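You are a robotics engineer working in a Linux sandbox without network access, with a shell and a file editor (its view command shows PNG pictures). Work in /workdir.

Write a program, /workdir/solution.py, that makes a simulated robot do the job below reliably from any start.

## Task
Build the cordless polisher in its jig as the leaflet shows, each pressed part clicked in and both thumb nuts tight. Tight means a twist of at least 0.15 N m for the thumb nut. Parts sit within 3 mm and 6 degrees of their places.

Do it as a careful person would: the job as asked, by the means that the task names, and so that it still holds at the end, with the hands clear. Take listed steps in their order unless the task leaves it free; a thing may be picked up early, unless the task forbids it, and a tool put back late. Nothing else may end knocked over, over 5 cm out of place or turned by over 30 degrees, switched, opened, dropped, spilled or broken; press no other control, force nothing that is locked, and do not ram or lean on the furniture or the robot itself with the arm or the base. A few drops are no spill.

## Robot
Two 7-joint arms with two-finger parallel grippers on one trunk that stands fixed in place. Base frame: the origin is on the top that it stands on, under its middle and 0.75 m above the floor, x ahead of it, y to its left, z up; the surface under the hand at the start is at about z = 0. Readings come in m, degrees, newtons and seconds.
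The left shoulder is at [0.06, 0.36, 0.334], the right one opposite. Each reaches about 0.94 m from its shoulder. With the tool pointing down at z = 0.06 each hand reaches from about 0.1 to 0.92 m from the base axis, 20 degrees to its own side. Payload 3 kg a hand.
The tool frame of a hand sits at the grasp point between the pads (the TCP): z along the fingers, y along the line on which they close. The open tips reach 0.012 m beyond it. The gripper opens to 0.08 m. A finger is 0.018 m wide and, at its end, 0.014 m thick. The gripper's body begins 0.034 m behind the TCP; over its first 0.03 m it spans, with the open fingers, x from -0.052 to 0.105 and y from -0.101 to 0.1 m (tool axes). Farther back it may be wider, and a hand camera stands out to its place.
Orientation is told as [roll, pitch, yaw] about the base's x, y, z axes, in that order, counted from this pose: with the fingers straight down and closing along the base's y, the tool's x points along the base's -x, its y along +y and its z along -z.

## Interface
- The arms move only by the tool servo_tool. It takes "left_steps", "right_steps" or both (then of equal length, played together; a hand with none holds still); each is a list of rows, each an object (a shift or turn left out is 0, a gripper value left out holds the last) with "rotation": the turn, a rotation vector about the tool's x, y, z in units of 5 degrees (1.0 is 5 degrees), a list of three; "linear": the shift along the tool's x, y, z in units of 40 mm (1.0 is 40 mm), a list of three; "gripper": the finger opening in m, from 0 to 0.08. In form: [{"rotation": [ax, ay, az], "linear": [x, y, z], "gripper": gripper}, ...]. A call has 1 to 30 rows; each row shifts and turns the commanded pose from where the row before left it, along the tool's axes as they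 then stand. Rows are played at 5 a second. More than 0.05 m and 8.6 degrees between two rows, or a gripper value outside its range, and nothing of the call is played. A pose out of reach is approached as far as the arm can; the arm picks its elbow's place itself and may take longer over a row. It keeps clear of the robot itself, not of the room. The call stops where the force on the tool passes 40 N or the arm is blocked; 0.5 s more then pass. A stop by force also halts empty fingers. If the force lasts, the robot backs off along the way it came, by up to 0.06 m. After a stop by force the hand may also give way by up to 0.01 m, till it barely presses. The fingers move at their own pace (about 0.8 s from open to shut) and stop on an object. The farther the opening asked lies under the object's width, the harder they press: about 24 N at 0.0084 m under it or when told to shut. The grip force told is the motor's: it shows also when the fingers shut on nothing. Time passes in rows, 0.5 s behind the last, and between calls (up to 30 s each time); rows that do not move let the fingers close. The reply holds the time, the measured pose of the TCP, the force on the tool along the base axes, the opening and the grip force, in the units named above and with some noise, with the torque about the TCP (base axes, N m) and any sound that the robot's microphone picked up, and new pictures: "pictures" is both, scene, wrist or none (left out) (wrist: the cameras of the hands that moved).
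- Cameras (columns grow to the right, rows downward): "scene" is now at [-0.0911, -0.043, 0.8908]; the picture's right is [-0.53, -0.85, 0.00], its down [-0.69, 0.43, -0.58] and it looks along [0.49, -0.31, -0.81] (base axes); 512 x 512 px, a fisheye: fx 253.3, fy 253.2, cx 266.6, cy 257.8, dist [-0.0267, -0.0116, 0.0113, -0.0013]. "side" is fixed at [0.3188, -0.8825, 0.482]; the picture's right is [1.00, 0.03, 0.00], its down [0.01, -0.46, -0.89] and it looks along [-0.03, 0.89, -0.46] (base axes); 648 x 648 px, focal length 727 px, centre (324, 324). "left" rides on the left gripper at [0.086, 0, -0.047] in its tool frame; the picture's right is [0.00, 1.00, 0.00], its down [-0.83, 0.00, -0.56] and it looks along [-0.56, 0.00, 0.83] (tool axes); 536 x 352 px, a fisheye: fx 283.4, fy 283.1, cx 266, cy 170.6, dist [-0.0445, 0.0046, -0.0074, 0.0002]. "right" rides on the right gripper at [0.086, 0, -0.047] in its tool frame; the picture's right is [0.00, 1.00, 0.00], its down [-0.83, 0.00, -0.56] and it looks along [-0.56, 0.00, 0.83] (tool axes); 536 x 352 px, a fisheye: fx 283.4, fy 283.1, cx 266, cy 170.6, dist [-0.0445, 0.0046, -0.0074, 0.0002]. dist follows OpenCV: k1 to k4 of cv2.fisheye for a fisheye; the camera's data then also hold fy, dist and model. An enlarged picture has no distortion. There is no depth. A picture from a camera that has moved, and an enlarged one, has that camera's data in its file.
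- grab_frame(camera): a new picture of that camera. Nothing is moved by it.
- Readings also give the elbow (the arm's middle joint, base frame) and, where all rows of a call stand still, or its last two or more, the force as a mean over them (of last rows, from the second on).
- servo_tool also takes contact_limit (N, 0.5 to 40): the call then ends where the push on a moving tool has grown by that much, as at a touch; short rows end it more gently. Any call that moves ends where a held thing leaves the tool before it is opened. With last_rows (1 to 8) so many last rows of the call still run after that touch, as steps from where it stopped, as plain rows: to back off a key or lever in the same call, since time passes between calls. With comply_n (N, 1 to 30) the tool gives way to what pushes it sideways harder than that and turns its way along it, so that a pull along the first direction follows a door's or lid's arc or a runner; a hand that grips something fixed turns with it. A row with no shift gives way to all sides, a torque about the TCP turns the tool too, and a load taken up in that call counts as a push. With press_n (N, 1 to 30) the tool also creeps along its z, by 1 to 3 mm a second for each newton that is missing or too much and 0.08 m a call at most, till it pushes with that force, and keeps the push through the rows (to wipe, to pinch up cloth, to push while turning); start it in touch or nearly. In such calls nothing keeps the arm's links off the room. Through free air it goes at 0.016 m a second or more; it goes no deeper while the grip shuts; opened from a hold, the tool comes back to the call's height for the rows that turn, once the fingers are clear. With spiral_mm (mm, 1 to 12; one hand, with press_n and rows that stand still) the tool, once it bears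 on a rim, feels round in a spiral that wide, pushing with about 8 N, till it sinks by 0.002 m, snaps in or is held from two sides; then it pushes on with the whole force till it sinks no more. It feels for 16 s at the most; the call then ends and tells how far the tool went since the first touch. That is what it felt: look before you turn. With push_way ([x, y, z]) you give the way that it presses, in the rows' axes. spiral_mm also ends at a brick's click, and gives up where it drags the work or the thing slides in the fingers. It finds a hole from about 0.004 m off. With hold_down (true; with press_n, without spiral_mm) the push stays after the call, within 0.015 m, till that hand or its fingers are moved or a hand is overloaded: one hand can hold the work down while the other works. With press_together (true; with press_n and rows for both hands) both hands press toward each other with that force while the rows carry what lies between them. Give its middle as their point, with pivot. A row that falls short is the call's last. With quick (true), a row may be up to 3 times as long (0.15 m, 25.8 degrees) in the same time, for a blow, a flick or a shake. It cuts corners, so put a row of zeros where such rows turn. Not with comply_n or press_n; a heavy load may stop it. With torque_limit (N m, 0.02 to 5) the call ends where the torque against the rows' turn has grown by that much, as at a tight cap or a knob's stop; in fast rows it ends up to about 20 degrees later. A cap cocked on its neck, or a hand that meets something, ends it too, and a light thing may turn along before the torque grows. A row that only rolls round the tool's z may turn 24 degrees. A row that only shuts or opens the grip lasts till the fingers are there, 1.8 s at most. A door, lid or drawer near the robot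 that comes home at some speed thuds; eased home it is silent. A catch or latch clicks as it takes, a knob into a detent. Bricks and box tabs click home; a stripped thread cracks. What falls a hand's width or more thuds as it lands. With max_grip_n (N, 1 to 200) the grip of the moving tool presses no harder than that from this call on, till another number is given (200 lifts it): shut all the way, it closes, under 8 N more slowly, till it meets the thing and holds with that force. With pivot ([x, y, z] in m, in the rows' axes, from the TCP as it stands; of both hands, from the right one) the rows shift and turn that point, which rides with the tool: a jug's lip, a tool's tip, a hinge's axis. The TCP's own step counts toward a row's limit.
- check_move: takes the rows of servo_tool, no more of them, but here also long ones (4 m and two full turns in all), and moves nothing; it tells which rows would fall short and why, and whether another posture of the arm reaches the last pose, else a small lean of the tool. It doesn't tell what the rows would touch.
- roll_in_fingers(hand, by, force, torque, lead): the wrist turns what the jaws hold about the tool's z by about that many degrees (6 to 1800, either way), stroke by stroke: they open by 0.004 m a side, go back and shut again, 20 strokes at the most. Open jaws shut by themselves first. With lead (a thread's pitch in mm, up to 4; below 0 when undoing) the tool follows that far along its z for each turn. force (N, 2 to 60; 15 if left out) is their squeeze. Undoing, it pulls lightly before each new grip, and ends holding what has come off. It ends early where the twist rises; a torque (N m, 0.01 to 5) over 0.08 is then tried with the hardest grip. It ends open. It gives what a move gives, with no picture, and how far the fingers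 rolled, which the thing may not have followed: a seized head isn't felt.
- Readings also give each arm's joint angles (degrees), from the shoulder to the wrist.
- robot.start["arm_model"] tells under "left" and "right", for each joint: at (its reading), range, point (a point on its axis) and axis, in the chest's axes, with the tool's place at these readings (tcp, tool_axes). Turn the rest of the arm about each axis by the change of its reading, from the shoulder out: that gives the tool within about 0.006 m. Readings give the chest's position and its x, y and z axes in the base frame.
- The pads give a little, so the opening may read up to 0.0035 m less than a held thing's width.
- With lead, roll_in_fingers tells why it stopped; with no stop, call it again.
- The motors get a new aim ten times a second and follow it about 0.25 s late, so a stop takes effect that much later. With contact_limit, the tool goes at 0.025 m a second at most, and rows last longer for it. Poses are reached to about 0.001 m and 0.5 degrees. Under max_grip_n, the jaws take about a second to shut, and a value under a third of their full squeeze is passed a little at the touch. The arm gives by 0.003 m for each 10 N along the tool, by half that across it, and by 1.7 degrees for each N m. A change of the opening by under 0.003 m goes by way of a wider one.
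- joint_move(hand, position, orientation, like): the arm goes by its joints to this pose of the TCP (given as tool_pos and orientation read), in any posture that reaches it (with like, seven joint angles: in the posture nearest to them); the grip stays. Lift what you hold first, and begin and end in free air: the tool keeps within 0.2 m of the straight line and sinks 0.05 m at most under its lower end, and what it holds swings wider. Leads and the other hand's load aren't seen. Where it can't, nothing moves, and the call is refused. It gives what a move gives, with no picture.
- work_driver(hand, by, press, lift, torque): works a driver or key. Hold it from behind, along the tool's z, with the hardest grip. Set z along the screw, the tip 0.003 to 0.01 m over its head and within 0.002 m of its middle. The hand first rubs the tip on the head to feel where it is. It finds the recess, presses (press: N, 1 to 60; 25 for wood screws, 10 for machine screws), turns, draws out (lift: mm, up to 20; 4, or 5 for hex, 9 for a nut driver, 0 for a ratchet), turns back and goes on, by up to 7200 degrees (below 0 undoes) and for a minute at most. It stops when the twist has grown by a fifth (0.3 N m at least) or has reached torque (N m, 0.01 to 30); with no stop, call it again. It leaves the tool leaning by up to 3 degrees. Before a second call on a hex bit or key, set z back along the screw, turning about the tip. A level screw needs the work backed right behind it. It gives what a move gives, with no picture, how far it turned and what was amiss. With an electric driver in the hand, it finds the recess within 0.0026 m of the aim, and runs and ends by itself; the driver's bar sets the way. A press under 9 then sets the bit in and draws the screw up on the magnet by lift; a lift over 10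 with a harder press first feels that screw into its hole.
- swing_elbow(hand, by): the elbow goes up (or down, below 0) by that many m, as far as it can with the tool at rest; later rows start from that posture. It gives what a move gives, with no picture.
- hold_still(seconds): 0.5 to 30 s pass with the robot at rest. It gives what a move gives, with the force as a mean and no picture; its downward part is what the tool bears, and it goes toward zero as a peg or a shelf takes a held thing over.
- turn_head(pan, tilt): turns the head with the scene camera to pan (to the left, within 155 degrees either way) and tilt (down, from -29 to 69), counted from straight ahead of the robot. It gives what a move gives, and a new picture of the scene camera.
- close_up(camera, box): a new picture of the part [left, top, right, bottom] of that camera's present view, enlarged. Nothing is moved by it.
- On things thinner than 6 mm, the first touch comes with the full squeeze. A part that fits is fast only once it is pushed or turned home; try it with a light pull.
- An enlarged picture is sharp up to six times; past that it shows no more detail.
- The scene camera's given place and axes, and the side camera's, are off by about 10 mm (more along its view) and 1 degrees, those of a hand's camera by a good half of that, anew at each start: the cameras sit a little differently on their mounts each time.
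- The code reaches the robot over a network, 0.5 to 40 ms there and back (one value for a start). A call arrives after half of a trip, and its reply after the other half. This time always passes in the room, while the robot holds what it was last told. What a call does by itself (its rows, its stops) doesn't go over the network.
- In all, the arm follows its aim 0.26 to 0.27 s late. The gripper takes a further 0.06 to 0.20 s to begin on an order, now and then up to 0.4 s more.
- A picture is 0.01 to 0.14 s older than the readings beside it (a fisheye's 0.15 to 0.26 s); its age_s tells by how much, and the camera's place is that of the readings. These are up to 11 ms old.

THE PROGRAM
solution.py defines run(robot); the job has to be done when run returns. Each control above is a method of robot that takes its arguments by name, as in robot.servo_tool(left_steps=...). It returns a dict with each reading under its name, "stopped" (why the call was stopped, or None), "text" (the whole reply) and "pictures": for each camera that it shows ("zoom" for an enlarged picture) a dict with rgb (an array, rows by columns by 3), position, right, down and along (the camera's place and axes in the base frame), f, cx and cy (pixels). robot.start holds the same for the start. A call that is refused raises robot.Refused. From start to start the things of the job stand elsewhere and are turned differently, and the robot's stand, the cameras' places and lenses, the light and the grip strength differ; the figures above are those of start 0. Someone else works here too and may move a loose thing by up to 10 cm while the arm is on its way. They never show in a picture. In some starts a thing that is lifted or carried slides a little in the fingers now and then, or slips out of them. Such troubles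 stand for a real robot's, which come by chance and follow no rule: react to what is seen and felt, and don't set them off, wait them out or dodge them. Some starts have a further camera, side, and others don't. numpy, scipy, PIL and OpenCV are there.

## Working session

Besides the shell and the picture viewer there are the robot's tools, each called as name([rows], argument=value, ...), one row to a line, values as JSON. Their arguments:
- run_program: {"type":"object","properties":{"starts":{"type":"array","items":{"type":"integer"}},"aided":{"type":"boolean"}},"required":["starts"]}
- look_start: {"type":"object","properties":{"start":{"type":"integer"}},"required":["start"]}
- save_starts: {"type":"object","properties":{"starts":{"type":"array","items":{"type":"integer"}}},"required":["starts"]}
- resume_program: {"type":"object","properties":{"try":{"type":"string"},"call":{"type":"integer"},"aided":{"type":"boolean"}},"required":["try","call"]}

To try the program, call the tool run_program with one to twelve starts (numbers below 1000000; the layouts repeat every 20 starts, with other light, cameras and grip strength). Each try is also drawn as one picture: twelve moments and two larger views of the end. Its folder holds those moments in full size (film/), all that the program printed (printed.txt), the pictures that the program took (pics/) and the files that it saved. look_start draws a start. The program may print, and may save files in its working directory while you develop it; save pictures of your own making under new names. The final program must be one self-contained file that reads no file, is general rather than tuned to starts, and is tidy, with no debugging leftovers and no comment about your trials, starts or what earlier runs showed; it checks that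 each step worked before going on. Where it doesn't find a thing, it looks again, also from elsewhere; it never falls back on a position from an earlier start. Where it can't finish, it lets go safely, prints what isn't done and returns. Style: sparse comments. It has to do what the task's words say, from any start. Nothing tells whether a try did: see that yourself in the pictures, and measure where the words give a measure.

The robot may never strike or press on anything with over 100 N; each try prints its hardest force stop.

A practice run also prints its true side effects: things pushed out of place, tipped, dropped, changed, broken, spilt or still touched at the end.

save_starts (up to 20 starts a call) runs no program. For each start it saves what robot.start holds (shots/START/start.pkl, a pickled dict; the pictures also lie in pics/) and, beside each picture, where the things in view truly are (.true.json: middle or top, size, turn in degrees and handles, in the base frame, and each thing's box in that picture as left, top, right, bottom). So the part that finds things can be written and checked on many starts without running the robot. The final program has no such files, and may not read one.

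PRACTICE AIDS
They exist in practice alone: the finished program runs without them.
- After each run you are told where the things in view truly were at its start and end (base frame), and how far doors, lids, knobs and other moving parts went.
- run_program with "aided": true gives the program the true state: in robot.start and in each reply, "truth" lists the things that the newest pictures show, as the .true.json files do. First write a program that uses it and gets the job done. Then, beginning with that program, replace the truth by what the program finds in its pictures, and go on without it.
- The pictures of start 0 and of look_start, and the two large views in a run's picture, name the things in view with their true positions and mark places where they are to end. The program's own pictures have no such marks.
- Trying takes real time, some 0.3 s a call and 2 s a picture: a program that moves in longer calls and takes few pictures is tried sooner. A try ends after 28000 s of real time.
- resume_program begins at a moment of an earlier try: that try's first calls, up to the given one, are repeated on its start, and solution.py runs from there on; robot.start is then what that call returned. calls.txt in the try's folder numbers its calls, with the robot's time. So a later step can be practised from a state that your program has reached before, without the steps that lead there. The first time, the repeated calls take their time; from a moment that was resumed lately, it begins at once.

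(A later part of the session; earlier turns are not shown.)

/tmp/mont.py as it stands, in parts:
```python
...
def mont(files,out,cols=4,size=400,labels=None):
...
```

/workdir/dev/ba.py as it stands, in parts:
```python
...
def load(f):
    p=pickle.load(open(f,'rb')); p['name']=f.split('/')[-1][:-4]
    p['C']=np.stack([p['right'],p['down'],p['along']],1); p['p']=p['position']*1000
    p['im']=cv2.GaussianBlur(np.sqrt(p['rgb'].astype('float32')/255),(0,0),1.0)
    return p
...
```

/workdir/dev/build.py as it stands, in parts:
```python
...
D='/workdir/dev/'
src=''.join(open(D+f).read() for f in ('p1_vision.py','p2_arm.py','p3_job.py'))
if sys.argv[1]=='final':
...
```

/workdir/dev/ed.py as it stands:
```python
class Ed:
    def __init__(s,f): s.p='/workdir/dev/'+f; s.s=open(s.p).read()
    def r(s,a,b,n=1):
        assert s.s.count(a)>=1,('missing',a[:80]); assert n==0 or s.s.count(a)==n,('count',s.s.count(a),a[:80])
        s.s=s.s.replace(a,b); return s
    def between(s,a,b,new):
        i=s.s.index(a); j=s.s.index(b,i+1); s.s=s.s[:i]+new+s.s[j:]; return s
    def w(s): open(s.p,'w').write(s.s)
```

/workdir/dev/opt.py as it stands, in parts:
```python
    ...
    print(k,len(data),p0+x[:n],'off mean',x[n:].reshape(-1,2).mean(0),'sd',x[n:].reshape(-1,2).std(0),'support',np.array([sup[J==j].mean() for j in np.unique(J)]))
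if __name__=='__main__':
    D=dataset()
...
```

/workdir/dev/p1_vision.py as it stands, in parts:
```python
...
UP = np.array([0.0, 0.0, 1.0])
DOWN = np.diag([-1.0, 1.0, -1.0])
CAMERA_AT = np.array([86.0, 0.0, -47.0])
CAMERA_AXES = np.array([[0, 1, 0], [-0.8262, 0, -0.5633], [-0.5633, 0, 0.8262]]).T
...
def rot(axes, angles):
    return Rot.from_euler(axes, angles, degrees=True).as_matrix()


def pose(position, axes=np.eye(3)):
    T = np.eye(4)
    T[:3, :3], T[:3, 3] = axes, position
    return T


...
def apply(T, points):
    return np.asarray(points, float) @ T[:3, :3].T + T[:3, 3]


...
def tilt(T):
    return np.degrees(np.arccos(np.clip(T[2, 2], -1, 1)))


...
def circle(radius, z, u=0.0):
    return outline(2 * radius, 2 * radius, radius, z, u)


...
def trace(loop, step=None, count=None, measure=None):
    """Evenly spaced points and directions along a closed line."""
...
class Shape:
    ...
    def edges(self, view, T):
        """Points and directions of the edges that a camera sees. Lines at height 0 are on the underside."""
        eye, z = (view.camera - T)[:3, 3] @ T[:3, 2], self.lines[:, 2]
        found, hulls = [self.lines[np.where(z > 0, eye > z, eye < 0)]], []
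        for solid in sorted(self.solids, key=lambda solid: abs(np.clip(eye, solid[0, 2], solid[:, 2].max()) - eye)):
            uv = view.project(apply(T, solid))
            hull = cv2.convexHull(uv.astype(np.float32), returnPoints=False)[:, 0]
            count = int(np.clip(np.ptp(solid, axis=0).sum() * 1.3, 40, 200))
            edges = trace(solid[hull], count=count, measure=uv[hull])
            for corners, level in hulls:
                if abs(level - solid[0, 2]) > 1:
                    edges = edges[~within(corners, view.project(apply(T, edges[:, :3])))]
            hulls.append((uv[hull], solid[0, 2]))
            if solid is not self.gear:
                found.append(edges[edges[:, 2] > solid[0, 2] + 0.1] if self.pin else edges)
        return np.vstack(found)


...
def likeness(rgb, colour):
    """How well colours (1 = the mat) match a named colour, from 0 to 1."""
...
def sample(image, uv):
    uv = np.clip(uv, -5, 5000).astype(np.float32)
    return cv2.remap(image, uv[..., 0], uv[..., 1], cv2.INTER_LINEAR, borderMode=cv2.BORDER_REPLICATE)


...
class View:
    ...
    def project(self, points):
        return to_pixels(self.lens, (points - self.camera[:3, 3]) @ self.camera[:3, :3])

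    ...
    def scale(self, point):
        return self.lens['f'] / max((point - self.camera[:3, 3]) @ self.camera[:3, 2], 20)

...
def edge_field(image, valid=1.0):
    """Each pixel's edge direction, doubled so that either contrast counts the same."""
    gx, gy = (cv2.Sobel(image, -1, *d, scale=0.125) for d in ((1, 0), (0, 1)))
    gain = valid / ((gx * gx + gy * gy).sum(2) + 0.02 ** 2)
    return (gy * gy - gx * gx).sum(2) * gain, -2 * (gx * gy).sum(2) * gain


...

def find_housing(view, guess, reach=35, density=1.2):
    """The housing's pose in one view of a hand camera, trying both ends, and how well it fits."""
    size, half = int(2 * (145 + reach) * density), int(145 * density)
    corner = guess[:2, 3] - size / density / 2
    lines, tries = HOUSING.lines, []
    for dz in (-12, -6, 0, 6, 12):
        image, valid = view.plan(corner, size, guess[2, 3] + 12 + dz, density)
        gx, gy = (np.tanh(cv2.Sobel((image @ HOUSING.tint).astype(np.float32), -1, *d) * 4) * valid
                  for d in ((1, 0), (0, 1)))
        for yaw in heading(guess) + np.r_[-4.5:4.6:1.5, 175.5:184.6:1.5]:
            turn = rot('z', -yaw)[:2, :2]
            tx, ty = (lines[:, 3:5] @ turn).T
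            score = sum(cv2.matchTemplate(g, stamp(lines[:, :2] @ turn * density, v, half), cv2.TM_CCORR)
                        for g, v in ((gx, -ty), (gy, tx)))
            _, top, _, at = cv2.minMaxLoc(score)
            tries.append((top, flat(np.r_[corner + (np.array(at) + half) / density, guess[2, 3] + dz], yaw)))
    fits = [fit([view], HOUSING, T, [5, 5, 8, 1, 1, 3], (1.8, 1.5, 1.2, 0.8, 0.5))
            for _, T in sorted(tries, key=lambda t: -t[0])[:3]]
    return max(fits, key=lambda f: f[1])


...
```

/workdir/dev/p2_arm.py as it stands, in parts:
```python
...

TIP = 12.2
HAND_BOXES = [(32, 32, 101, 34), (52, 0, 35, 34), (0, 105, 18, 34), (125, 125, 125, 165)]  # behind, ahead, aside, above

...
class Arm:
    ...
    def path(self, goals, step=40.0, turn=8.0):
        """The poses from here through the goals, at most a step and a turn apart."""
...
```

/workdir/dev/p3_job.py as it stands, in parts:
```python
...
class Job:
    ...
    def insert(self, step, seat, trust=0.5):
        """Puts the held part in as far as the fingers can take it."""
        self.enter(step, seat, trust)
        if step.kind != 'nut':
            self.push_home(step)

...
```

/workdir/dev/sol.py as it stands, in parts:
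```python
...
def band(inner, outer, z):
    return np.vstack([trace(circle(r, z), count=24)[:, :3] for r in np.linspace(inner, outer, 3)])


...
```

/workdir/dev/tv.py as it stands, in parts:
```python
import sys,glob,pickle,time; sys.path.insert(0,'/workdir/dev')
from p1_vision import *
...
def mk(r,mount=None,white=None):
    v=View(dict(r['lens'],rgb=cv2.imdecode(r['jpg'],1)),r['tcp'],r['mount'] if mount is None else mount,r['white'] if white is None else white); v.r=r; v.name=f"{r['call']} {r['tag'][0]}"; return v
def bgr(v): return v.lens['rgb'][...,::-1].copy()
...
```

View /tmp/m.png

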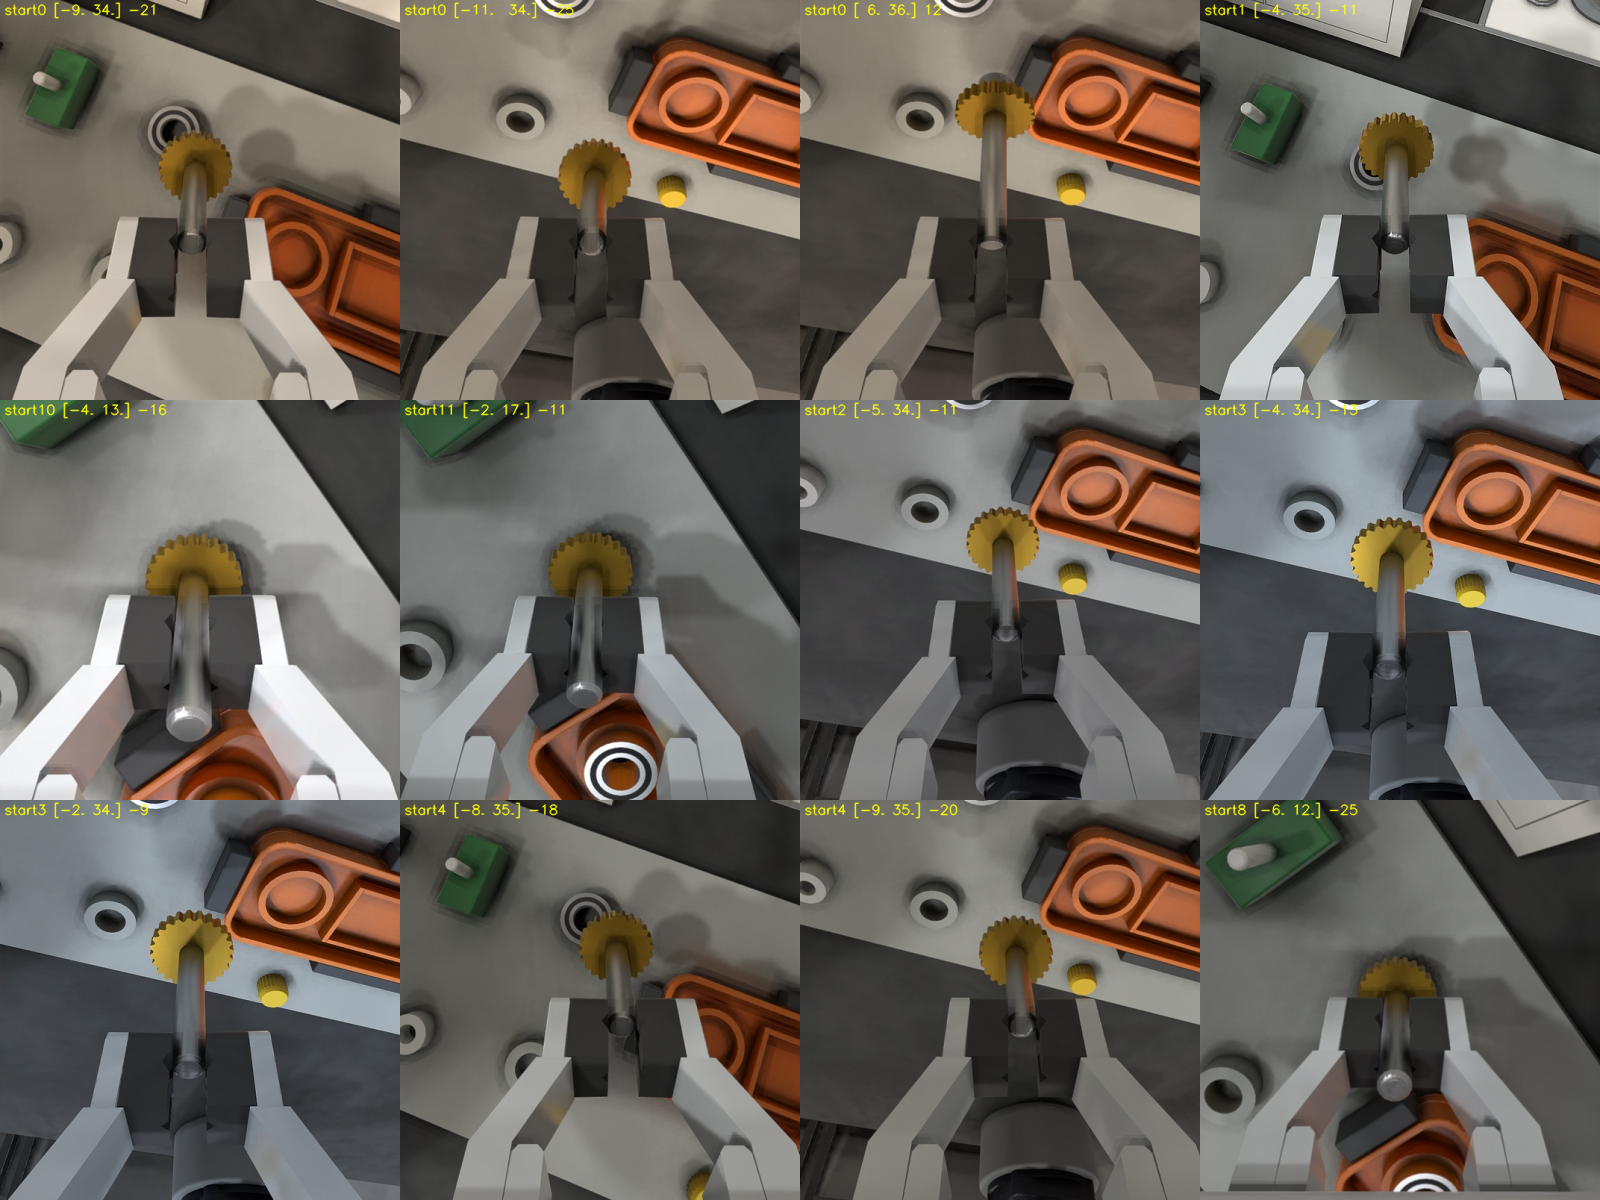

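```bash
cd /workdir/dev; cat > /tmp/sp4.py <<'E'
import sys,glob,pickle; sys.path.insert(0,'/workdir/dev')
from tv import *
import p1_vision as V
TIP=12.2
R=pickle.load(open('/workdir/dev/spholds2.pkl','rb'))
def est(view, w=0.5, so=0.01):
    brass=likeness(view.image**2/view.white,'brass')
    ends=edge_field(view.image)
    inside=np.vstack([trace(circle(r,15.9),count=40)[:,:3] for r in (7.5,9.5,11.5)]); outside=np.vstack([trace(circle(r,13.5),count=40)[:,:3] for r in (14.2,15.5)])
    tip=trace(circle(3.9,56.7),count=24); tip2=trace(circle(2.45,58),count=24)
    out=[]
    tips=view.project(apply(view.tool,[9,0,TIP]))[1]
    G=list(product(np.arange(-6,23,1.0),np.arange(-44,45,2.0),(-2,0,2),(-0.8,0,0.8)))
    G=np.array(G); n=len(G)
    Rm=rot('y',G[:,1:2])
    def at(P):  # pivot 6 mm above the fingertips
        q=P*[-1,1,-1]+[0,0,40.]
        q=q[None]+np.c_[G[:,2],G[:,3],G[:,0]][:,None]
        q=np.einsum('nij,npj->npi',Rm,q)+[0,0,6.2]
        return view.project(apply(view.tool,q))
    def mean(uv):
        m=(uv[...,1]<tips-2)
        return (sample(brass,uv)*m).sum(1)/np.maximum(m.sum(1),12)
    s=mean(at(inside))-mean(at(outside))
    e=0
    for t in (tip,tip2):
        a,b=at(t[:,:3]),at(t[:,:3]+.1*t[:,3:]); ang=2*np.arctan2(*(b-a).transpose(2,0,1)[::-1])
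        e=e+((sample(ends[0],a)*np.cos(ang)+sample(ends[1],a)*np.sin(ang))*abs(np.cos(ang/2))**2).mean(1)*2
    tot=s+w*e-so*abs(G[:,2])
    i=tot.argmax(); d,p,x,y=G[i]
    c=Rm[i]@np.array([x,y,40-29+d])+[0,0,6.2]
    return c[[0,2]],p,s[i],e[i],d
if __name__=='__main__':
  for w in (0,0.3,0.8):
    E=[]
    for r in R:
        v=mk(r); c,p,s,e,d=est(v,w); tc,tp=r['true']
        E.append([*(c-tc),p-tp,s,e,d,p])
        if w==0.3 and (abs(p-tp)>6 or np.linalg.norm(c-tc)>3.5 or r['run']=='035_start5'): print(r['run'],r['call'],tc,round(tp),'est',c,p,round(s,2),round(e,2))
    E=np.array(E); print('w',w,'mean',E.mean(0),'sd',E.std(0),'min s',E[:,3].min())
E
time python /tmp/sp4.py
```

```text
Still running in the background as job /tmp/bash_jobs.1000/eee8be0ae6b7 (pid 11337).
```

```bash
cat /tmp/bash_jobs.1000/eee8be0ae6b7/stdout /tmp/bash_jobs.1000/eee8be0ae6b7/stderr; kill -- -$(cat /tmp/bash_jobs.1000/eee8be0ae6b7/pid); nproc
```

```text
2
```

```bash
cd /workdir/dev; cat > /tmp/sp4.py <<'E'
import sys,glob,pickle; sys.path.insert(0,'/workdir/dev')
from tv import *
TIP=12.2
R=pickle.load(open('/workdir/dev/spholds2.pkl','rb'))
G=np.array(list(product(np.arange(-6,23,1.0),np.arange(-42,43,3.0),(-2,0,2)))); Rm=rot('y',G[:,1:2])
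def comps(view):
    brass=likeness(view.image**2/view.white,'brass'); ends=edge_field(view.image)
    inside=band(7.5,11.5,15.9); outside=band(14.2,15.5,13.5)
    tip=trace(circle(3.9,56.7),count=16); tip2=trace(circle(2.45,58),count=16)
    tips=view.project(apply(view.tool,[9,0,TIP]))[1]
    def at(P):
        q=(P*[-1,1,-1]+[0,0,40.])[None]+np.c_[G[:,2],0*G[:,0],G[:,0]][:,None]
        return view.project(apply(view.tool,q@Rm.transpose(0,2,1)+[0,0,6.2]))
    def mean(uv):
        m=(uv[...,1]<tips-2)
        return (sample(brass,uv)*m).sum(1)/np.maximum(m.sum(1),12)
    es=[]
    for t in (tip,tip2):
        a,b=at(t[:,:3]),at(t[:,:3]+.1*t[:,3:]); ang=2*np.arctan2(*(b-a).transpose(2,0,1)[::-1])
        es.append(((sample(ends[0],a)*np.cos(ang)+sample(ends[1],a)*np.sin(ang))*np.cos(ang/2)**2).mean(1)*2)
    return np.array([mean(at(inside)),mean(at(outside)),*es])
if __name__=='__main__':
    t=time.time(); C=[comps(mk(r)) for r in R]; print(time.time()-t)
    pickle.dump(C,open('/tmp/spc.pkl','wb'))
E
timeout 200 python /tmp/sp4.py; cat > /tmp/sp5.py <<'E'
import sys; sys.path.insert(0,'/tmp')
from sp4 import *
C=pickle.load(open('/tmp/spc.pkl','rb'))
cen=(np.einsum('nij,nj->ni',Rm,np.c_[G[:,2],0*G[:,0],11+G[:,0]])+[0,0,6.2])[:,[0,2]]
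for w1,w2,so,show in ((0,0,.01,0),(0.2,0,.01,0),(0,.2,.01,0),(.15,.15,.01,1),(.3,.3,.01,0),(.15,.15,.03,0),(.15,.15,1,0)):
    E=[]
    for r,c in zip(R,C):
        i=(c[0]-c[1]+w1*c[2]+w2*c[3]-so*abs(G[:,2])).argmax(); tc,tp=r['true']; p=G[i,1]
        E.append([*(cen[i]-tc),p-tp,c[0,i]-c[1,i],c[2,i],c[3,i]])
        if show and (abs(p-tp)>6 or np.linalg.norm(cen[i]-tc)>3.5 or r['run']=='035_start5'): print(r['run'],r['call'],tc,round(tp),'est',cen[i],p,c[:,i])
    E=np.array(E); print('w',w1,w2,so,'mean',E.mean(0),'sd',E.std(0),'min s',E[:,3].min())
E
timeout 100 python /tmp/sp5.py
```

```text
29.201138973236084
w 0 0 0.01 mean [ 2.54 -2.83  2.11  0.76  0.06  0.12] sd [1.9  2.46 8.98 0.09 0.21 0.22] min s 0.6341980298360189
w 0.2 0 0.01 mean [ 2.29 -2.24  2.64  0.73  0.47  0.1 ] sd [1.83 1.91 8.3  0.11 0.26 0.23] min s 0.555486626095242
w 0 0.2 0.01 mean [ 2.   -1.54  1.84  0.74  0.08  0.48] sd [1.97 2.02 9.44 0.1  0.25 0.33] min s 0.47881174087524414
024_start14 96 [-0.68 16.2 ] 0 est [ 1.63 13.3 ] -3.0 [0.97 0.11 0.78 0.03]
025_start17 97 [-0.58 16.4 ] 0 est [ 0.94 16.35] -6.0 [0.86 0.18 0.08 0.31]
025_start22 92 [-0.89 16.9 ] 0 est [ 1.05 15.36] -6.0 [0.96 0.08 0.07 0.34]
025_start23 93 [-0.37 18.6 ] 0 est [ 1.53 15.29] -3.0 [0.91 0.09 0.83 0.04]
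028_start33 95 [ 0.87 16.6 ] 0 est [ 3.   10.67] 12.0 [0.9  0.42 0.02 1.66]
028_start34 89 [-1.25 16.4 ] 0 est [ 1.58 14.29] -3.0 [0.95 0.08 0.62 0.03]
030_start41 94 [ 1.69 18.01] 0 est [10.18 14.52] 42.0 [0.79 0.16 0.07 0.34]
030_start45 93 [-1.15 15.59] -2 est [ 1.63 13.3 ] -3.0 [0.96 0.12 0.46 0.02]
030_start47 91 [-1.02 18.1 ] 0 est [ 1.53 15.29] -3.0 [0.94 0.09 0.71 0.28]
032_start10 64 [ 0.62 17.4 ] 0 est [ 0.84 17.35] -6.0 [0.89 0.15 0.04 0.34]
032_start12 95 [-0.08 16.4 ] 0 est [ 1.05 15.36] -6.0 [0.96 0.11 0.01 0.22]
032_start5 78 [-0.92 17.9 ] 0 est [ 1.53 15.29] -3.0 [0.96 0.08 0.67 0.23]
033_start49 93 [-1.65 16.21] 0 est [ 1.63 13.3 ] -3.0 [0.99 0.05 0.5  0.  ]
035_start11 81 [-1.45 17.29] 0 est [ 1.53 15.29] -3.0 [0.92 0.13 0.19 0.44]
035_start5 81 [-12.39  34.3 ] -27 est [-11.38  32.95] -27.0 [ 1.    0.04  0.63 -0.1 ]
035_start5 92 [-11.05  28.52] -32 est [-10.27  27.98] -30.0 [1.   0.03 0.32 0.1 ]
036_start0 31 [ 0.01 35.8 ] 0 est [ 3.46 34.06] 3.0 [0.96 0.3  0.18 0.59]
036_start0 38 [-9.17 34.  ] -21 est [-1.79 24.22] -12.0 [0.88 0.03 0.02 0.02]
036_start0 40 [-12.28  33.34] -28 est [-7.53 25.81] -21.0 [0.96 0.   0.29 0.04]
036_start0 44 [ 6.32 36.19] 13 est [14.73 27.72] 30.0 [ 1.    0.33 -0.22  1.85]
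036_start0 46 [ 5.89 36.19] 12 est [ 8.96 33.78] 18.0 [0.95 0.35 0.97 0.2 ]
036_start0 48 [ 6.02 35.89] 12 est [10.39 33.27] 21.0 [0.99 0.37 0.61 0.34]
036_start1 35 [ 0.42 35.01] 1 est [ 4.38 33.86] 9.0 [ 0.99  0.38 -0.02  0.89]
036_start1 37 [-0.  34.9] 0 est [ 4.38 33.86] 9.0 [0.99 0.35 0.08 0.45]
036_start1 45 [-3.64 34.94] -8 est [ 0.85 28.27] -3.0 [0.91 0.24 0.33 0.78]
036_start10 64 [-3.95 13.36] -16 est [ 0.64 11.55] -15.0 [1.   0.   0.87 0.68]
036_start11 61 [-0.49 17.2 ] 0 est [ 3.71 17.61] 18.0 [1.   0.35 0.21 0.44]
036_start11 63 [ 1.36 17.17] 0 est [ 3.71 17.61] 18.0 [1.   0.35 0.28 0.43]
036_start11 66 [-2.27 16.59] -11 est [ 0.72 14.41] -9.0 [1.   0.05 0.67 0.43]
036_start2 31 [-0.14 34.1 ] -1 est [ 4.07 31.88] 9.0 [0.99 0.35 0.63 0.25]
036_start3 36 [ 1.17 33.6 ] 1 est [ 3.66 33.03] 12.0 [ 0.99  0.36  0.47 -0.1 ]
036_start3 38 [ 1.9  33.35] 0 est [ 4.22 32.87] 9.0 [0.98 0.35 0.24 0.27]
036_start3 40 [-0.97 33.27] -6 est [ 0.94 34.26] 6.0 [0.99 0.37 0.34 0.56]
036_start3 46 [-3.1 33.9] -10 est [ 1.26 30.17] 3.0 [0.97 0.32 0.2  0.46]
036_start4 34 [-0.36 35.7 ] 0 est [ 3.46 34.06] 3.0 [0.92 0.3  0.14 0.64]
036_start6 66 [-0.23 14.97] 0 est [ 1.05 15.36] -6.0 [0.95 0.2  0.11 0.17]
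036_start6 68 [ 0.37 14.92] 0 est [ 1.05 15.36] -6.0 [0.95 0.24 0.17 0.18]
036_start6 71 [ 0.61 15.24] 0 est [ 5.08 12.69] 24.0 [1.   0.33 0.74 0.58]
036_start6 73 [ 0.82 15.02] -1 est [ 5.08 12.69] 24.0 [1.   0.33 0.65 0.45]
036_start8 63 [-0.15 17.63] 0 est [ 7.21 17.2 ] 42.0 [0.82 0.2  0.59 0.42]
036_start8 65 [ 0.59 17.67] 0 est [ 3.05 17.98] 24.0 [ 1.    0.34 -0.14  1.5 ]
036_start8 68 [-3.11 15.13] -11 est [ 0.71 12.48] -12.0 [1.   0.01 0.74 0.66]
036_start8 70 [-5.79 12.42] -25 est [-2.03 10.77] -24.0 [1.   0.   0.97 0.55]
036_start9 62 [-0.19 17.6 ] 0 est [ 5.3  16.04] 18.0 [ 0.99  0.34 -0.04  0.86]
036_start9 64 [ 0.97 17.43] 0 est [ 4.47 16.25] 24.0 [1.   0.34 0.07 1.06]
036_start9 67 [ 0.25 16.33] -1 est [ 8.08 13.92] 36.0 [0.89 0.25 0.31 0.6 ]
w 0.15 0.15 0.01 mean [ 1.9  -1.72  1.42  0.74  0.32  0.4 ] sd [1.8  1.57 9.08 0.1  0.27 0.32] min s 0.47881174087524414
w 0.3 0.3 0.01 mean [ 2.03 -1.89  3.38  0.71  0.38  0.45] sd [ 2.28  2.87 11.28  0.12  0.27  0.34] min s 0.42490797572665745
w 0.15 0.15 0.03 mean [ 1.86 -1.67  3.24  0.72  0.35  0.37] sd [2.05 2.01 9.65 0.11 0.27 0.29] min s 0.5408954090542264
w 0.15 0.15 1 mean [ 1.53 -1.5   5.25  0.69  0.34  0.35] sd [ 2.49  2.31 10.28  0.11  0.26  0.29] min s 0.5408954090542264
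```

```bash
cd /workdir/dev; cat > /tmp/sp4.py <<'E'
import sys,glob,pickle; sys.path.insert(0,'/workdir/dev')
from tv import *
TIP=12.2
R=pickle.load(open('/workdir/dev/spholds2.pkl','rb'))
G=np.array(list(product(np.arange(-6,23,1.0),np.arange(-42,43,3.0),(-2,0,2)))); Rm=rot('y',G[:,1:2])
def comps(view):
    brass=likeness(view.image**2/view.white,'brass'); ends=edge_field(view.image)
    tips=view.project(apply(view.tool,[9,0,TIP]))[1]
    def at(P):
        q=(P*[-1,1,-1]+[0,0,40.])[None]+np.c_[G[:,2],0*G[:,0],G[:,0]][:,None]
        return view.project(apply(view.tool,q@Rm.transpose(0,2,1)+[0,0,6.2]))
    def mean(uv):
        m=(uv[...,1]<tips-2)
        return (sample(brass,uv)*m).sum(1)/np.maximum(m.sum(1),12)
    def ring(r,low=True):
        p=trace(circle(r,15.9),count=32)[:,:3]
        if low: p[:,2]-=4.9*np.clip(-p[:,0]/r*3+.5,0,1)
        return mean(at(p))
    es=[]
    for t in (trace(circle(3.9,56.7),count=16),trace(circle(2.45,58),count=16)):
        a,b=at(t[:,:3]),at(t[:,:3]+.1*t[:,3:]); ang=2*np.arctan2(*(b-a).transpose(2,0,1)[::-1])
        es.append(((sample(ends[0],a)*np.cos(ang)+sample(ends[1],a)*np.sin(ang))).mean(1))
    return np.array([ring(8,0),ring(11,0),ring(12,0),ring(12),ring(13.2),ring(14),ring(15),1-ring(3.3,0),ring(5,0),*es])
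if __name__=='__main__':
    t=time.time(); C=[comps(mk(r)) for r in R]; print(time.time()-t)
    pickle.dump(C,open('/tmp/spc.pkl','wb'))
E
timeout 200 python /tmp/sp4.py; cat > /tmp/sp5.py <<'E'
import sys; sys.path.insert(0,'/tmp')
from sp4 import *
C=np.array(pickle.load(open('/tmp/spc.pkl','rb')))
cen=(np.einsum('nij,nj->ni',Rm,np.c_[G[:,2],0*G[:,0],11+G[:,0]])+[0,0,6.2])[:,[0,2]]
TC=np.array([r['true'][0] for r in R]); TP=np.array([r['true'][1] for r in R])
def ev(w,so,show=0):
    S=np.einsum('k,nkg->ng',w,C)-so*abs(G[:,2]); i=S.argmax(1); E=np.c_[cen[i]-TC,G[i,1]-TP]
    if show:
        for r,e,j,s in zip(R,E,i,S):
            if abs(e[2])>6 or np.hypot(*e[:2])>3.5 or r['run']=='035_start5': print(r['run'],r['call'],r['true'][0],round(r['true'][1]),'est',cen[j],G[j,1],round(s[j],2))
        print(w,so,'mean',E.mean(0),'sd',E.std(0),'min',S.max(1).min())
    return np.sqrt(((E/[1.5,1.5,3])**2).sum(1).mean())
rng=np.random.default_rng(0)
w=np.array([.3,.4,.3,0,0,-.5,-.5,.2,.2,.2,.2]); so=.01; best=ev(w,so,1)
for k in range(500):
    w2=w+rng.normal(0,.12,len(w))*(rng.random(len(w))<.3); so2=max(0,so+rng.normal(0,.01)); b=ev(w2,so2)
    if b<best: best,w,so=b,w2,so2
print(best); ev(w,so,1)
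E
timeout 200 python /tmp/sp5.py
```

```text
39.23795557022095
025_start22 92 [-0.89 16.9 ] 0 est [ 0.37 13.19] 3.0 1.16
025_start23 93 [-0.37 18.6 ] 0 est [ 1.53 15.29] -3.0 1.19
030_start38 92 [ 0.22 17.7 ] 0 est [ 2.72 12.95] 6.0 1.06
030_start47 91 [-1.02 18.1 ] 0 est [ 1.53 15.29] -3.0 1.19
032_start10 77 [0.77 8.6 ] 0 est [-2.  11.2] 0.0 1.06
035_start11 81 [-1.45 17.29] 0 est [ 1.53 15.29] -3.0 1.18
035_start5 81 [-12.39  34.3 ] -27 est [-14.98  35.6 ] -27.0 1.23
035_start5 92 [-11.05  28.52] -32 est [-15.5   33.05] -30.0 1.24
036_start1 45 [-3.64 34.94] -8 est [ 0.85 28.27] -3.0 1.19
036_start10 64 [-3.95 13.36] -16 est [ 0.64 11.55] -15.0 1.44
036_start10 66 [-6.51 10.7 ] -33 est [-18.07  26.26] -42.0 1.15
036_start11 68 [-4.91 14.59] -23 est [-2.44 11.68] -24.0 1.41
036_start2 31 [-0.14 34.1 ] -1 est [ 2.  31.2] 0.0 1.1
036_start3 38 [ 1.9  33.35] 0 est [ 4.39 28.86] 6.0 1.04
036_start4 41 [-7.98 35.19] -18 est [-5.2  30.65] -12.0 1.14
036_start6 71 [ 0.61 15.24] 0 est [ 2.31 12.09] 3.0 1.18
036_start6 73 [ 0.82 15.02] -1 est [ 2.51 10.96] 6.0 1.2
036_start8 68 [-3.11 15.13] -11 est [ 0.71 12.48] -12.0 1.41
036_start8 70 [-5.79 12.42] -25 est [-2.03 10.77] -24.0 1.56
[ 0.3  0.4  0.3  0.   0.  -0.5 -0.5  0.2  0.2  0.2  0.2] 0.01 mean [ 0.59 -0.99 -0.24] sd [1.73 2.01 2.  ] min 1.0039398079539126
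1.1345378489607938
032_start10 77 [0.77 8.6 ] 0 est [-0.78 11.14] -9.0 0.65
035_start5 81 [-12.39  34.3 ] -27 est [-14.98  35.6 ] -27.0 1.13
035_start5 92 [-11.05  28.52] -32 est [-11.39  27.42] -33.0 1.0
036_start3 38 [ 1.9  33.35] 0 est [ 2.51 30.07] 6.0 0.71
036_start8 70 [-5.79 12.42] -25 est [-2.03 10.77] -24.0 1.29
[ 0.01  0.16  0.3   0.07  0.42 -0.54 -0.92 -0.12 -0.    0.79  0.29] 0.09615909587600892 mean [-0.1  -0.63 -0.08] sd [0.97 0.9  1.71] min 0.5887706474735113
```

```bash
cd /workdir/dev; cat > /tmp/sp6.py <<'E'
import sys; sys.path.insert(0,'/tmp')
exec(open('/tmp/sp5.py').read().split('rng=')[0])
for w,so in (([.2,.4,.4,0,0,-.6,-.6,0,0,.5,.25],.05),([0,.5,.5,0,0,-.5,-.5,0,0,.4,.4],.05),([0,.5,.5,0,0,-.5,-.5,0,0,.4,.4],1),([0,0,1,0,0,-1,0,0,0,.4,.4],.05),([0,0,1,0,0,0,-1,0,0,.4,.4],.05),([0,0,0,1,0,-1,0,0,0,.4,.4],.05),([0,0,0,1,0,-1,0,0,0,.4,.4],1),([0,0,0,1,0,-.5,-.5,0,0,.4,.4],.05),([0,0,0,1,0,-.5,-.5,0,0,.6,0],.05)):
    print(w,so,round(ev(np.array(w),so),2))
ev(np.array([0,0,0,1,0,-.5,-.5,0,0,.4,.4]),.05,1)
E
timeout 200 python /tmp/sp6.py; cat /tmp/mkh.py /tmp/t_rest4.py
```

```text
[0.2, 0.4, 0.4, 0, 0, -0.6, -0.6, 0, 0, 0.5, 0.25] 0.05 1.82
[0, 0.5, 0.5, 0, 0, -0.5, -0.5, 0, 0, 0.4, 0.4] 0.05 1.75
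[0, 0.5, 0.5, 0, 0, -0.5, -0.5, 0, 0, 0.4, 0.4] 1 2.04
[0, 0, 1, 0, 0, -1, 0, 0, 0, 0.4, 0.4] 0.05 1.56
[0, 0, 1, 0, 0, 0, -1, 0, 0, 0.4, 0.4] 0.05 1.45
[0, 0, 0, 1, 0, -1, 0, 0, 0, 0.4, 0.4] 0.05 1.63
[0, 0, 0, 1, 0, -1, 0, 0, 0, 0.4, 0.4] 1 1.81
[0, 0, 0, 1, 0, -0.5, -0.5, 0, 0, 0.4, 0.4] 0.05 1.56
[0, 0, 0, 1, 0, -0.5, -0.5, 0, 0, 0.6, 0] 0.05 1.86
025_start22 92 [-0.89 16.9 ] 0 est [ 0.73 13.16] 6.0 0.73
028_start33 95 [ 0.87 16.6 ] 0 est [ 1.29 11.03] 15.0 0.87
032_start10 77 [0.77 8.6 ] 0 est [-0.78 11.14] -9.0 0.64
035_start5 81 [-12.39  34.3 ] -27 est [-14.98  35.6 ] -27.0 1.14
035_start5 92 [-11.05  28.52] -32 est [-7.26 20.46] -27.0 1.11
035_start6 78 [ 0.53 16.2 ] 0 est [ 0.73 13.16] 6.0 0.72
036_start11 68 [-4.91 14.59] -23 est [-2.44 11.68] -24.0 1.32
036_start3 38 [ 1.9  33.35] 0 est [ 2.51 30.07] 6.0 0.87
036_start3 40 [-0.97 33.27] -6 est [ 1.15 28.17] 3.0 0.92
036_start4 41 [-7.98 35.19] -18 est [-5.2  30.65] -12.0 0.97
036_start8 68 [-3.11 15.13] -11 est [ 0.64 11.55] -15.0 1.29
[ 0.   0.   0.   1.   0.  -0.5 -0.5  0.   0.   0.4  0.4] 0.05 mean [ 0.09 -0.78  0.01] sd [1.13 1.39 2.57] min 0.6357243094286813
import sys; sys.path.insert(0,'/workdir/dev')
from tv import *
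import glob
NAME=dict(bearing='ball bearing',bush='spindle bush',motor='motor',switch='switch',speed='speed control',battery='battery',ring='ring',nut='nut',button='button',wheel='wheel',plate='plate',pad='pad',spindle='geared',lid='top shell')
H=[]
for run in sys.argv[2:]:
  for d in sorted(glob.glob(f'/workdir/runs/{run}_start*')):
    last=None; g=None
    for r in recs(d.split('/')[-1]):
        if r['tag'][0]!='hunt': last=None; continue
        key=(r['tag'][1],tuple(r['tag'][2].round(2)))
        if key!=last or len(g['recs'])>=3: g=dict(run=d.split('/')[-1],kind=r['tag'][1],target=r['tag'][2],recs=[]); H.append(g)
        last=key; g['recs'].append(r)
out=[]
for g in H:
    th=g['recs'][-1]['truth']
    while isinstance(th,dict): th=th.get('things') or next(iter(th.values()),None)
    th=[t for t in th or [] if NAME[g['kind']] in t['name']]
    if not th or len(g['recs'])<2: continue
    t=min(th,key=lambda t:np.linalg.norm(np.array(t['centre'])*1000-g['target']))
    g['centre']=np.array(t['centre'])*1000; g['tilt']=t['tilt']
    for r in g['recs']: r['truth']=None
    if 20<g['tilt']<160 or g['tilt']>160 and not SHAPES[g['kind']].reversible: out.append(g); print(len(out)-1,g['run'],g['kind'],len(g['recs']),g['centre'],g['tilt'],g['target'])
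pickle.dump(out,open(sys.argv[1],'wb'))
import sys; sys.path.insert(0,'/workdir/dev')
from tv import *
H=pickle.load(open('/workdir/dev/hunts.pkl','rb'))
for i in map(int,sys.argv[1:]):
    g=H[i]; kind=g['kind']; shape=SHAPES[kind]; views=[mk(r) for r in g['recs']]; line=f'{i} {kind}'; t=time.time()
    for m,T in islice(find_tumbled(views,kind,g['target']+15*UP,20 if np.linalg.norm((g['target']-g['centre'])[:2])<20 else 55,6),3):
        line+=' %.2f(%.0f)'%(m,np.linalg.norm(apply(T,shape.height/2*UP)-g['centre']))
        if m>.72: break
    print(line,'%.0fs'%(time.time()-t),flush=True)
```

```bash
cd /workdir/dev; cat > /tmp/sp6.py <<'E'
import sys; sys.path.insert(0,'/tmp')
exec(open('/tmp/sp5.py').read().split('rng=')[0])
for w,so in (([0,0,.5,0,.5,-.5,-.9,0,0,.7,.3],.08),([0,0,.5,0,.5,-.7,-.7,0,0,.5,.5],.08),([0,0,.5,0,.5,0,-1,0,0,.5,.5],.08),([0,0,.5,0,.5,0,-1.5,0,0,.7,.3],.08),([0,0,.5,0,.5,-.5,-1,0,0,1,0],.08),([0,0,.5,0,.5,-.5,-1,0,0,.5,.5],.08),([0,0,.5,0,.5,-.5,-1,0,0,.5,.5],1),([0,0,.5,0,.5,-.5,-1,0,0,.75,.25],1)):
    print(w,so,round(ev(np.array(w),so),2))
ev(np.array([0,0,.5,0,.5,-.5,-1,0,0,.75,.25]),.08,1)
E
timeout 200 python /tmp/sp6.py; timeout 100 python /tmp/mkh.py /workdir/dev/hunts2.pkl 035 | grep -E "spindle|motor"
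```

```text
[0, 0, 0.5, 0, 0.5, -0.5, -0.9, 0, 0, 0.7, 0.3] 0.08 1.18
[0, 0, 0.5, 0, 0.5, -0.7, -0.7, 0, 0, 0.5, 0.5] 0.08 1.24
[0, 0, 0.5, 0, 0.5, 0, -1, 0, 0, 0.5, 0.5] 0.08 1.59
[0, 0, 0.5, 0, 0.5, 0, -1.5, 0, 0, 0.7, 0.3] 0.08 1.52
[0, 0, 0.5, 0, 0.5, -0.5, -1, 0, 0, 1, 0] 0.08 1.67
[0, 0, 0.5, 0, 0.5, -0.5, -1, 0, 0, 0.5, 0.5] 0.08 1.22
[0, 0, 0.5, 0, 0.5, -0.5, -1, 0, 0, 0.5, 0.5] 1 1.29
[0, 0, 0.5, 0, 0.5, -0.5, -1, 0, 0, 0.75, 0.25] 1 1.31
032_start10 77 [0.77 8.6 ] 0 est [-0.78 11.14] -9.0 0.69
035_start5 81 [-12.39  34.3 ] -27 est [-14.98  35.6 ] -27.0 1.14
035_start5 92 [-11.05  28.52] -32 est [-11.39  27.42] -33.0 1.03
036_start3 38 [ 1.9  33.35] 0 est [ 2.51 30.07] 6.0 0.73
036_start4 43 [-9.77 34.19] -20 est [-12.1   36.97] -18.0 0.87
[ 0.    0.    0.5   0.    0.5  -0.5  -1.    0.    0.    0.75  0.25] 0.08 mean [-0.19 -0.59 -0.17] sd [0.95 0.97 1.75] min 0.6072651889755819
18 035_start5 spindle 3 [233. 154.  19.] 93 [231.65 154.84  22.7 ]
19 035_start5 spindle 3 [233. 154.  19.] 93 [232.53 154.09  16.2 ]
20 035_start5 spindle 3 [233. 154.  19.] 93 [272.1  170.63  22.7 ]
21 035_start5 spindle 3 [233. 154.  19.] 93 [232.01 154.17  16.2 ]
22 035_start5 spindle 3 [233. 154.  19.] 93 [172.1  170.76  16.2 ]
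23 035_start5 spindle 3 [330. 190.  16.] 103 [308.34 160.85  22.7 ]
24 035_start6 motor 3 [222. 226.  20.] 68 [217.8 239.5  15.9]
25 035_start6 motor 3 [222. 226.  20.] 68 [222.24 223.96  15.9 ]
26 035_start6 motor 3 [222. 226.  20.] 68 [217.54 227.63  15.9 ]
27 035_start6 motor 3 [222. 226.  20.] 68 [171.09 270.25  15.9 ]
28 035_start6 motor 3 [222. 226.  20.] 68 [216.89 226.31  15.9 ]
```

```bash
cd /workdir/dev; cat > /tmp/e2.py <<'E'
from ed import Ed
e=Ed('p1_vision.py')
e.r("CAMERA_AT = ","TIP = 12.2\nCAMERA_AT = ")
e.r("            if solid is not self.gear:","            if solid is not self.gear or tilt(T) > 60:")
e.r("def find_housing(",'''def find_held_spindle(view):
    """The spindle's pose in the hand, by its gear's size and its shaft's end. It can slide down and swing far."""
    brass, (cos, sin) = likeness(view.image ** 2 / view.white, 'brass'), edge_field(view.image)
    fingertips = view.project(apply(view.tool, [9, 0, TIP]))[1]
    holds = np.array([pose([0, 0, 6], rot('y', pitch)) @ pose([0, 0, length], DOWN)
                      for length, pitch in product(range(34, 63), range(-42, 43, 2))])

    def pixels(points):
        return view.project(apply(view.tool, points @ holds[:, :3, :3].transpose(0, 2, 1) + holds[:, None, :3, 3]))
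    score = 0
    for radius, teeth, weight in ((12, 0, 0.5), (13.2, 5, 0.5), (14, 5, -0.5), (15, 5, -1)):
        ring = trace(circle(radius, 16), count=32)[:, :3]
        uv = pixels(ring - np.outer(np.clip(0.5 - ring[:, 0] / 4, 0, 1), teeth * UP))
        shown = uv[..., 1] < fingertips - 2
        score += weight * (sample(brass, uv) * shown).sum(1) / np.maximum(shown.sum(1), 12)
    for rim, weight in ((trace(circle(3.9, 56.7), count=16), 0.6), (trace(circle(2.45, 58), count=16), 0.4)):
        uv, ahead = pixels(rim[:, :3]), pixels(rim[:, :3] + 0.1 * rim[:, 3:])
        twice = 2 * np.arctan2(*(ahead - uv).T[::-1]).T
        score += weight * (sample(cos, uv) * np.cos(twice) + sample(sin, uv) * np.sin(twice)).mean(1)
    return holds[score.argmax()], score.max()


def find_housing(''')
e.w()
Ed('p2_arm.py').r("TIP = 12.2\n","").w()
E
PYTHONPATH=. python /tmp/e2.py; cat > /tmp/sp7.py <<'E'
import sys; sys.path.insert(0,'/workdir/dev')
from tv import *
R=pickle.load(open('/workdir/dev/spholds2.pkl','rb')); E=[]
for r in R:
    H,s=find_held_spindle(mk(r)); c=apply(H,[0,0,29])[[0,2]]; p=np.degrees(np.arctan2(-H[0,2],-H[2,2])); tc,tp=r['true']; E.append([*(c-tc),p-tp,s])
    if abs(p-tp)>4.5 or np.linalg.norm(c-tc)>3: print(r['run'],r['call'],tc,round(tp),'est',c,round(p),round(s,2))
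E=np.array(E); print(E.mean(0),E.std(0),E.min(0))
H=pickle.load(open('/workdir/dev/hunts2.pkl','rb'))
ims=[]
for i in (19,23,25,28):
    for r in H[i]['recs']:
        v=mk(r); uv=v.project(H[i]['centre']); k=400/(80*v.scale(H[i]['centre']))
        ims.append(cv2.warpAffine(bgr(v),np.array([[k,0,200-k*uv[0]],[0,k,200-k*uv[1]]]),(400,400),flags=cv2.INTER_CUBIC))
mont(ims,'/tmp/m.png',6,266)
E
timeout 200 python /tmp/sp7.py; sed 's/hunts.pkl/hunts2.pkl/' /tmp/t_rest4.py > /tmp/t_rest5.py; timeout 300 python /tmp/t_rest5.py 18 19 20 21 23 25 28
```

```text
025_start22 92 [-0.89 16.9 ] 0 est [ 0.73 12.96] 6 0.77
032_start10 77 [0.77 8.6 ] 0 est [-0.7  10.95] -8 0.68
035_start5 92 [-11.05  28.52] -32 est [-16.96  33.14] -32 0.93
036_start0 42 [-11.18  33.81] -25 est [-14.47  35.66] -26 1.1
036_start10 66 [-6.51 10.7 ] -33 est [-7.36 14.17] -42 0.75
036_start11 68 [-4.91 14.59] -23 est [-2.63 11.39] -26 1.33
036_start8 70 [-5.79 12.42] -25 est [-2.03 10.57] -24 1.2
[-0.31 -0.34 -0.45  0.92] [1.13 1.14 1.84 0.17] [-5.91 -3.94 -8.89  0.64]
18 spindle 0.56(9) 0.56(9) 0.55(9) 29s
19 spindle 0.77(0) 12s
20 spindle 0.81(1) 13s
21 spindle 0.58(1) 0.74(1) 23s
23 spindle 0.85(1) 14s
25 motor 0.31(23) 0.54(2) 0.35(7) 43s
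28 motor 0.47(9) 0.58(7) 0.20(30) 46s
```

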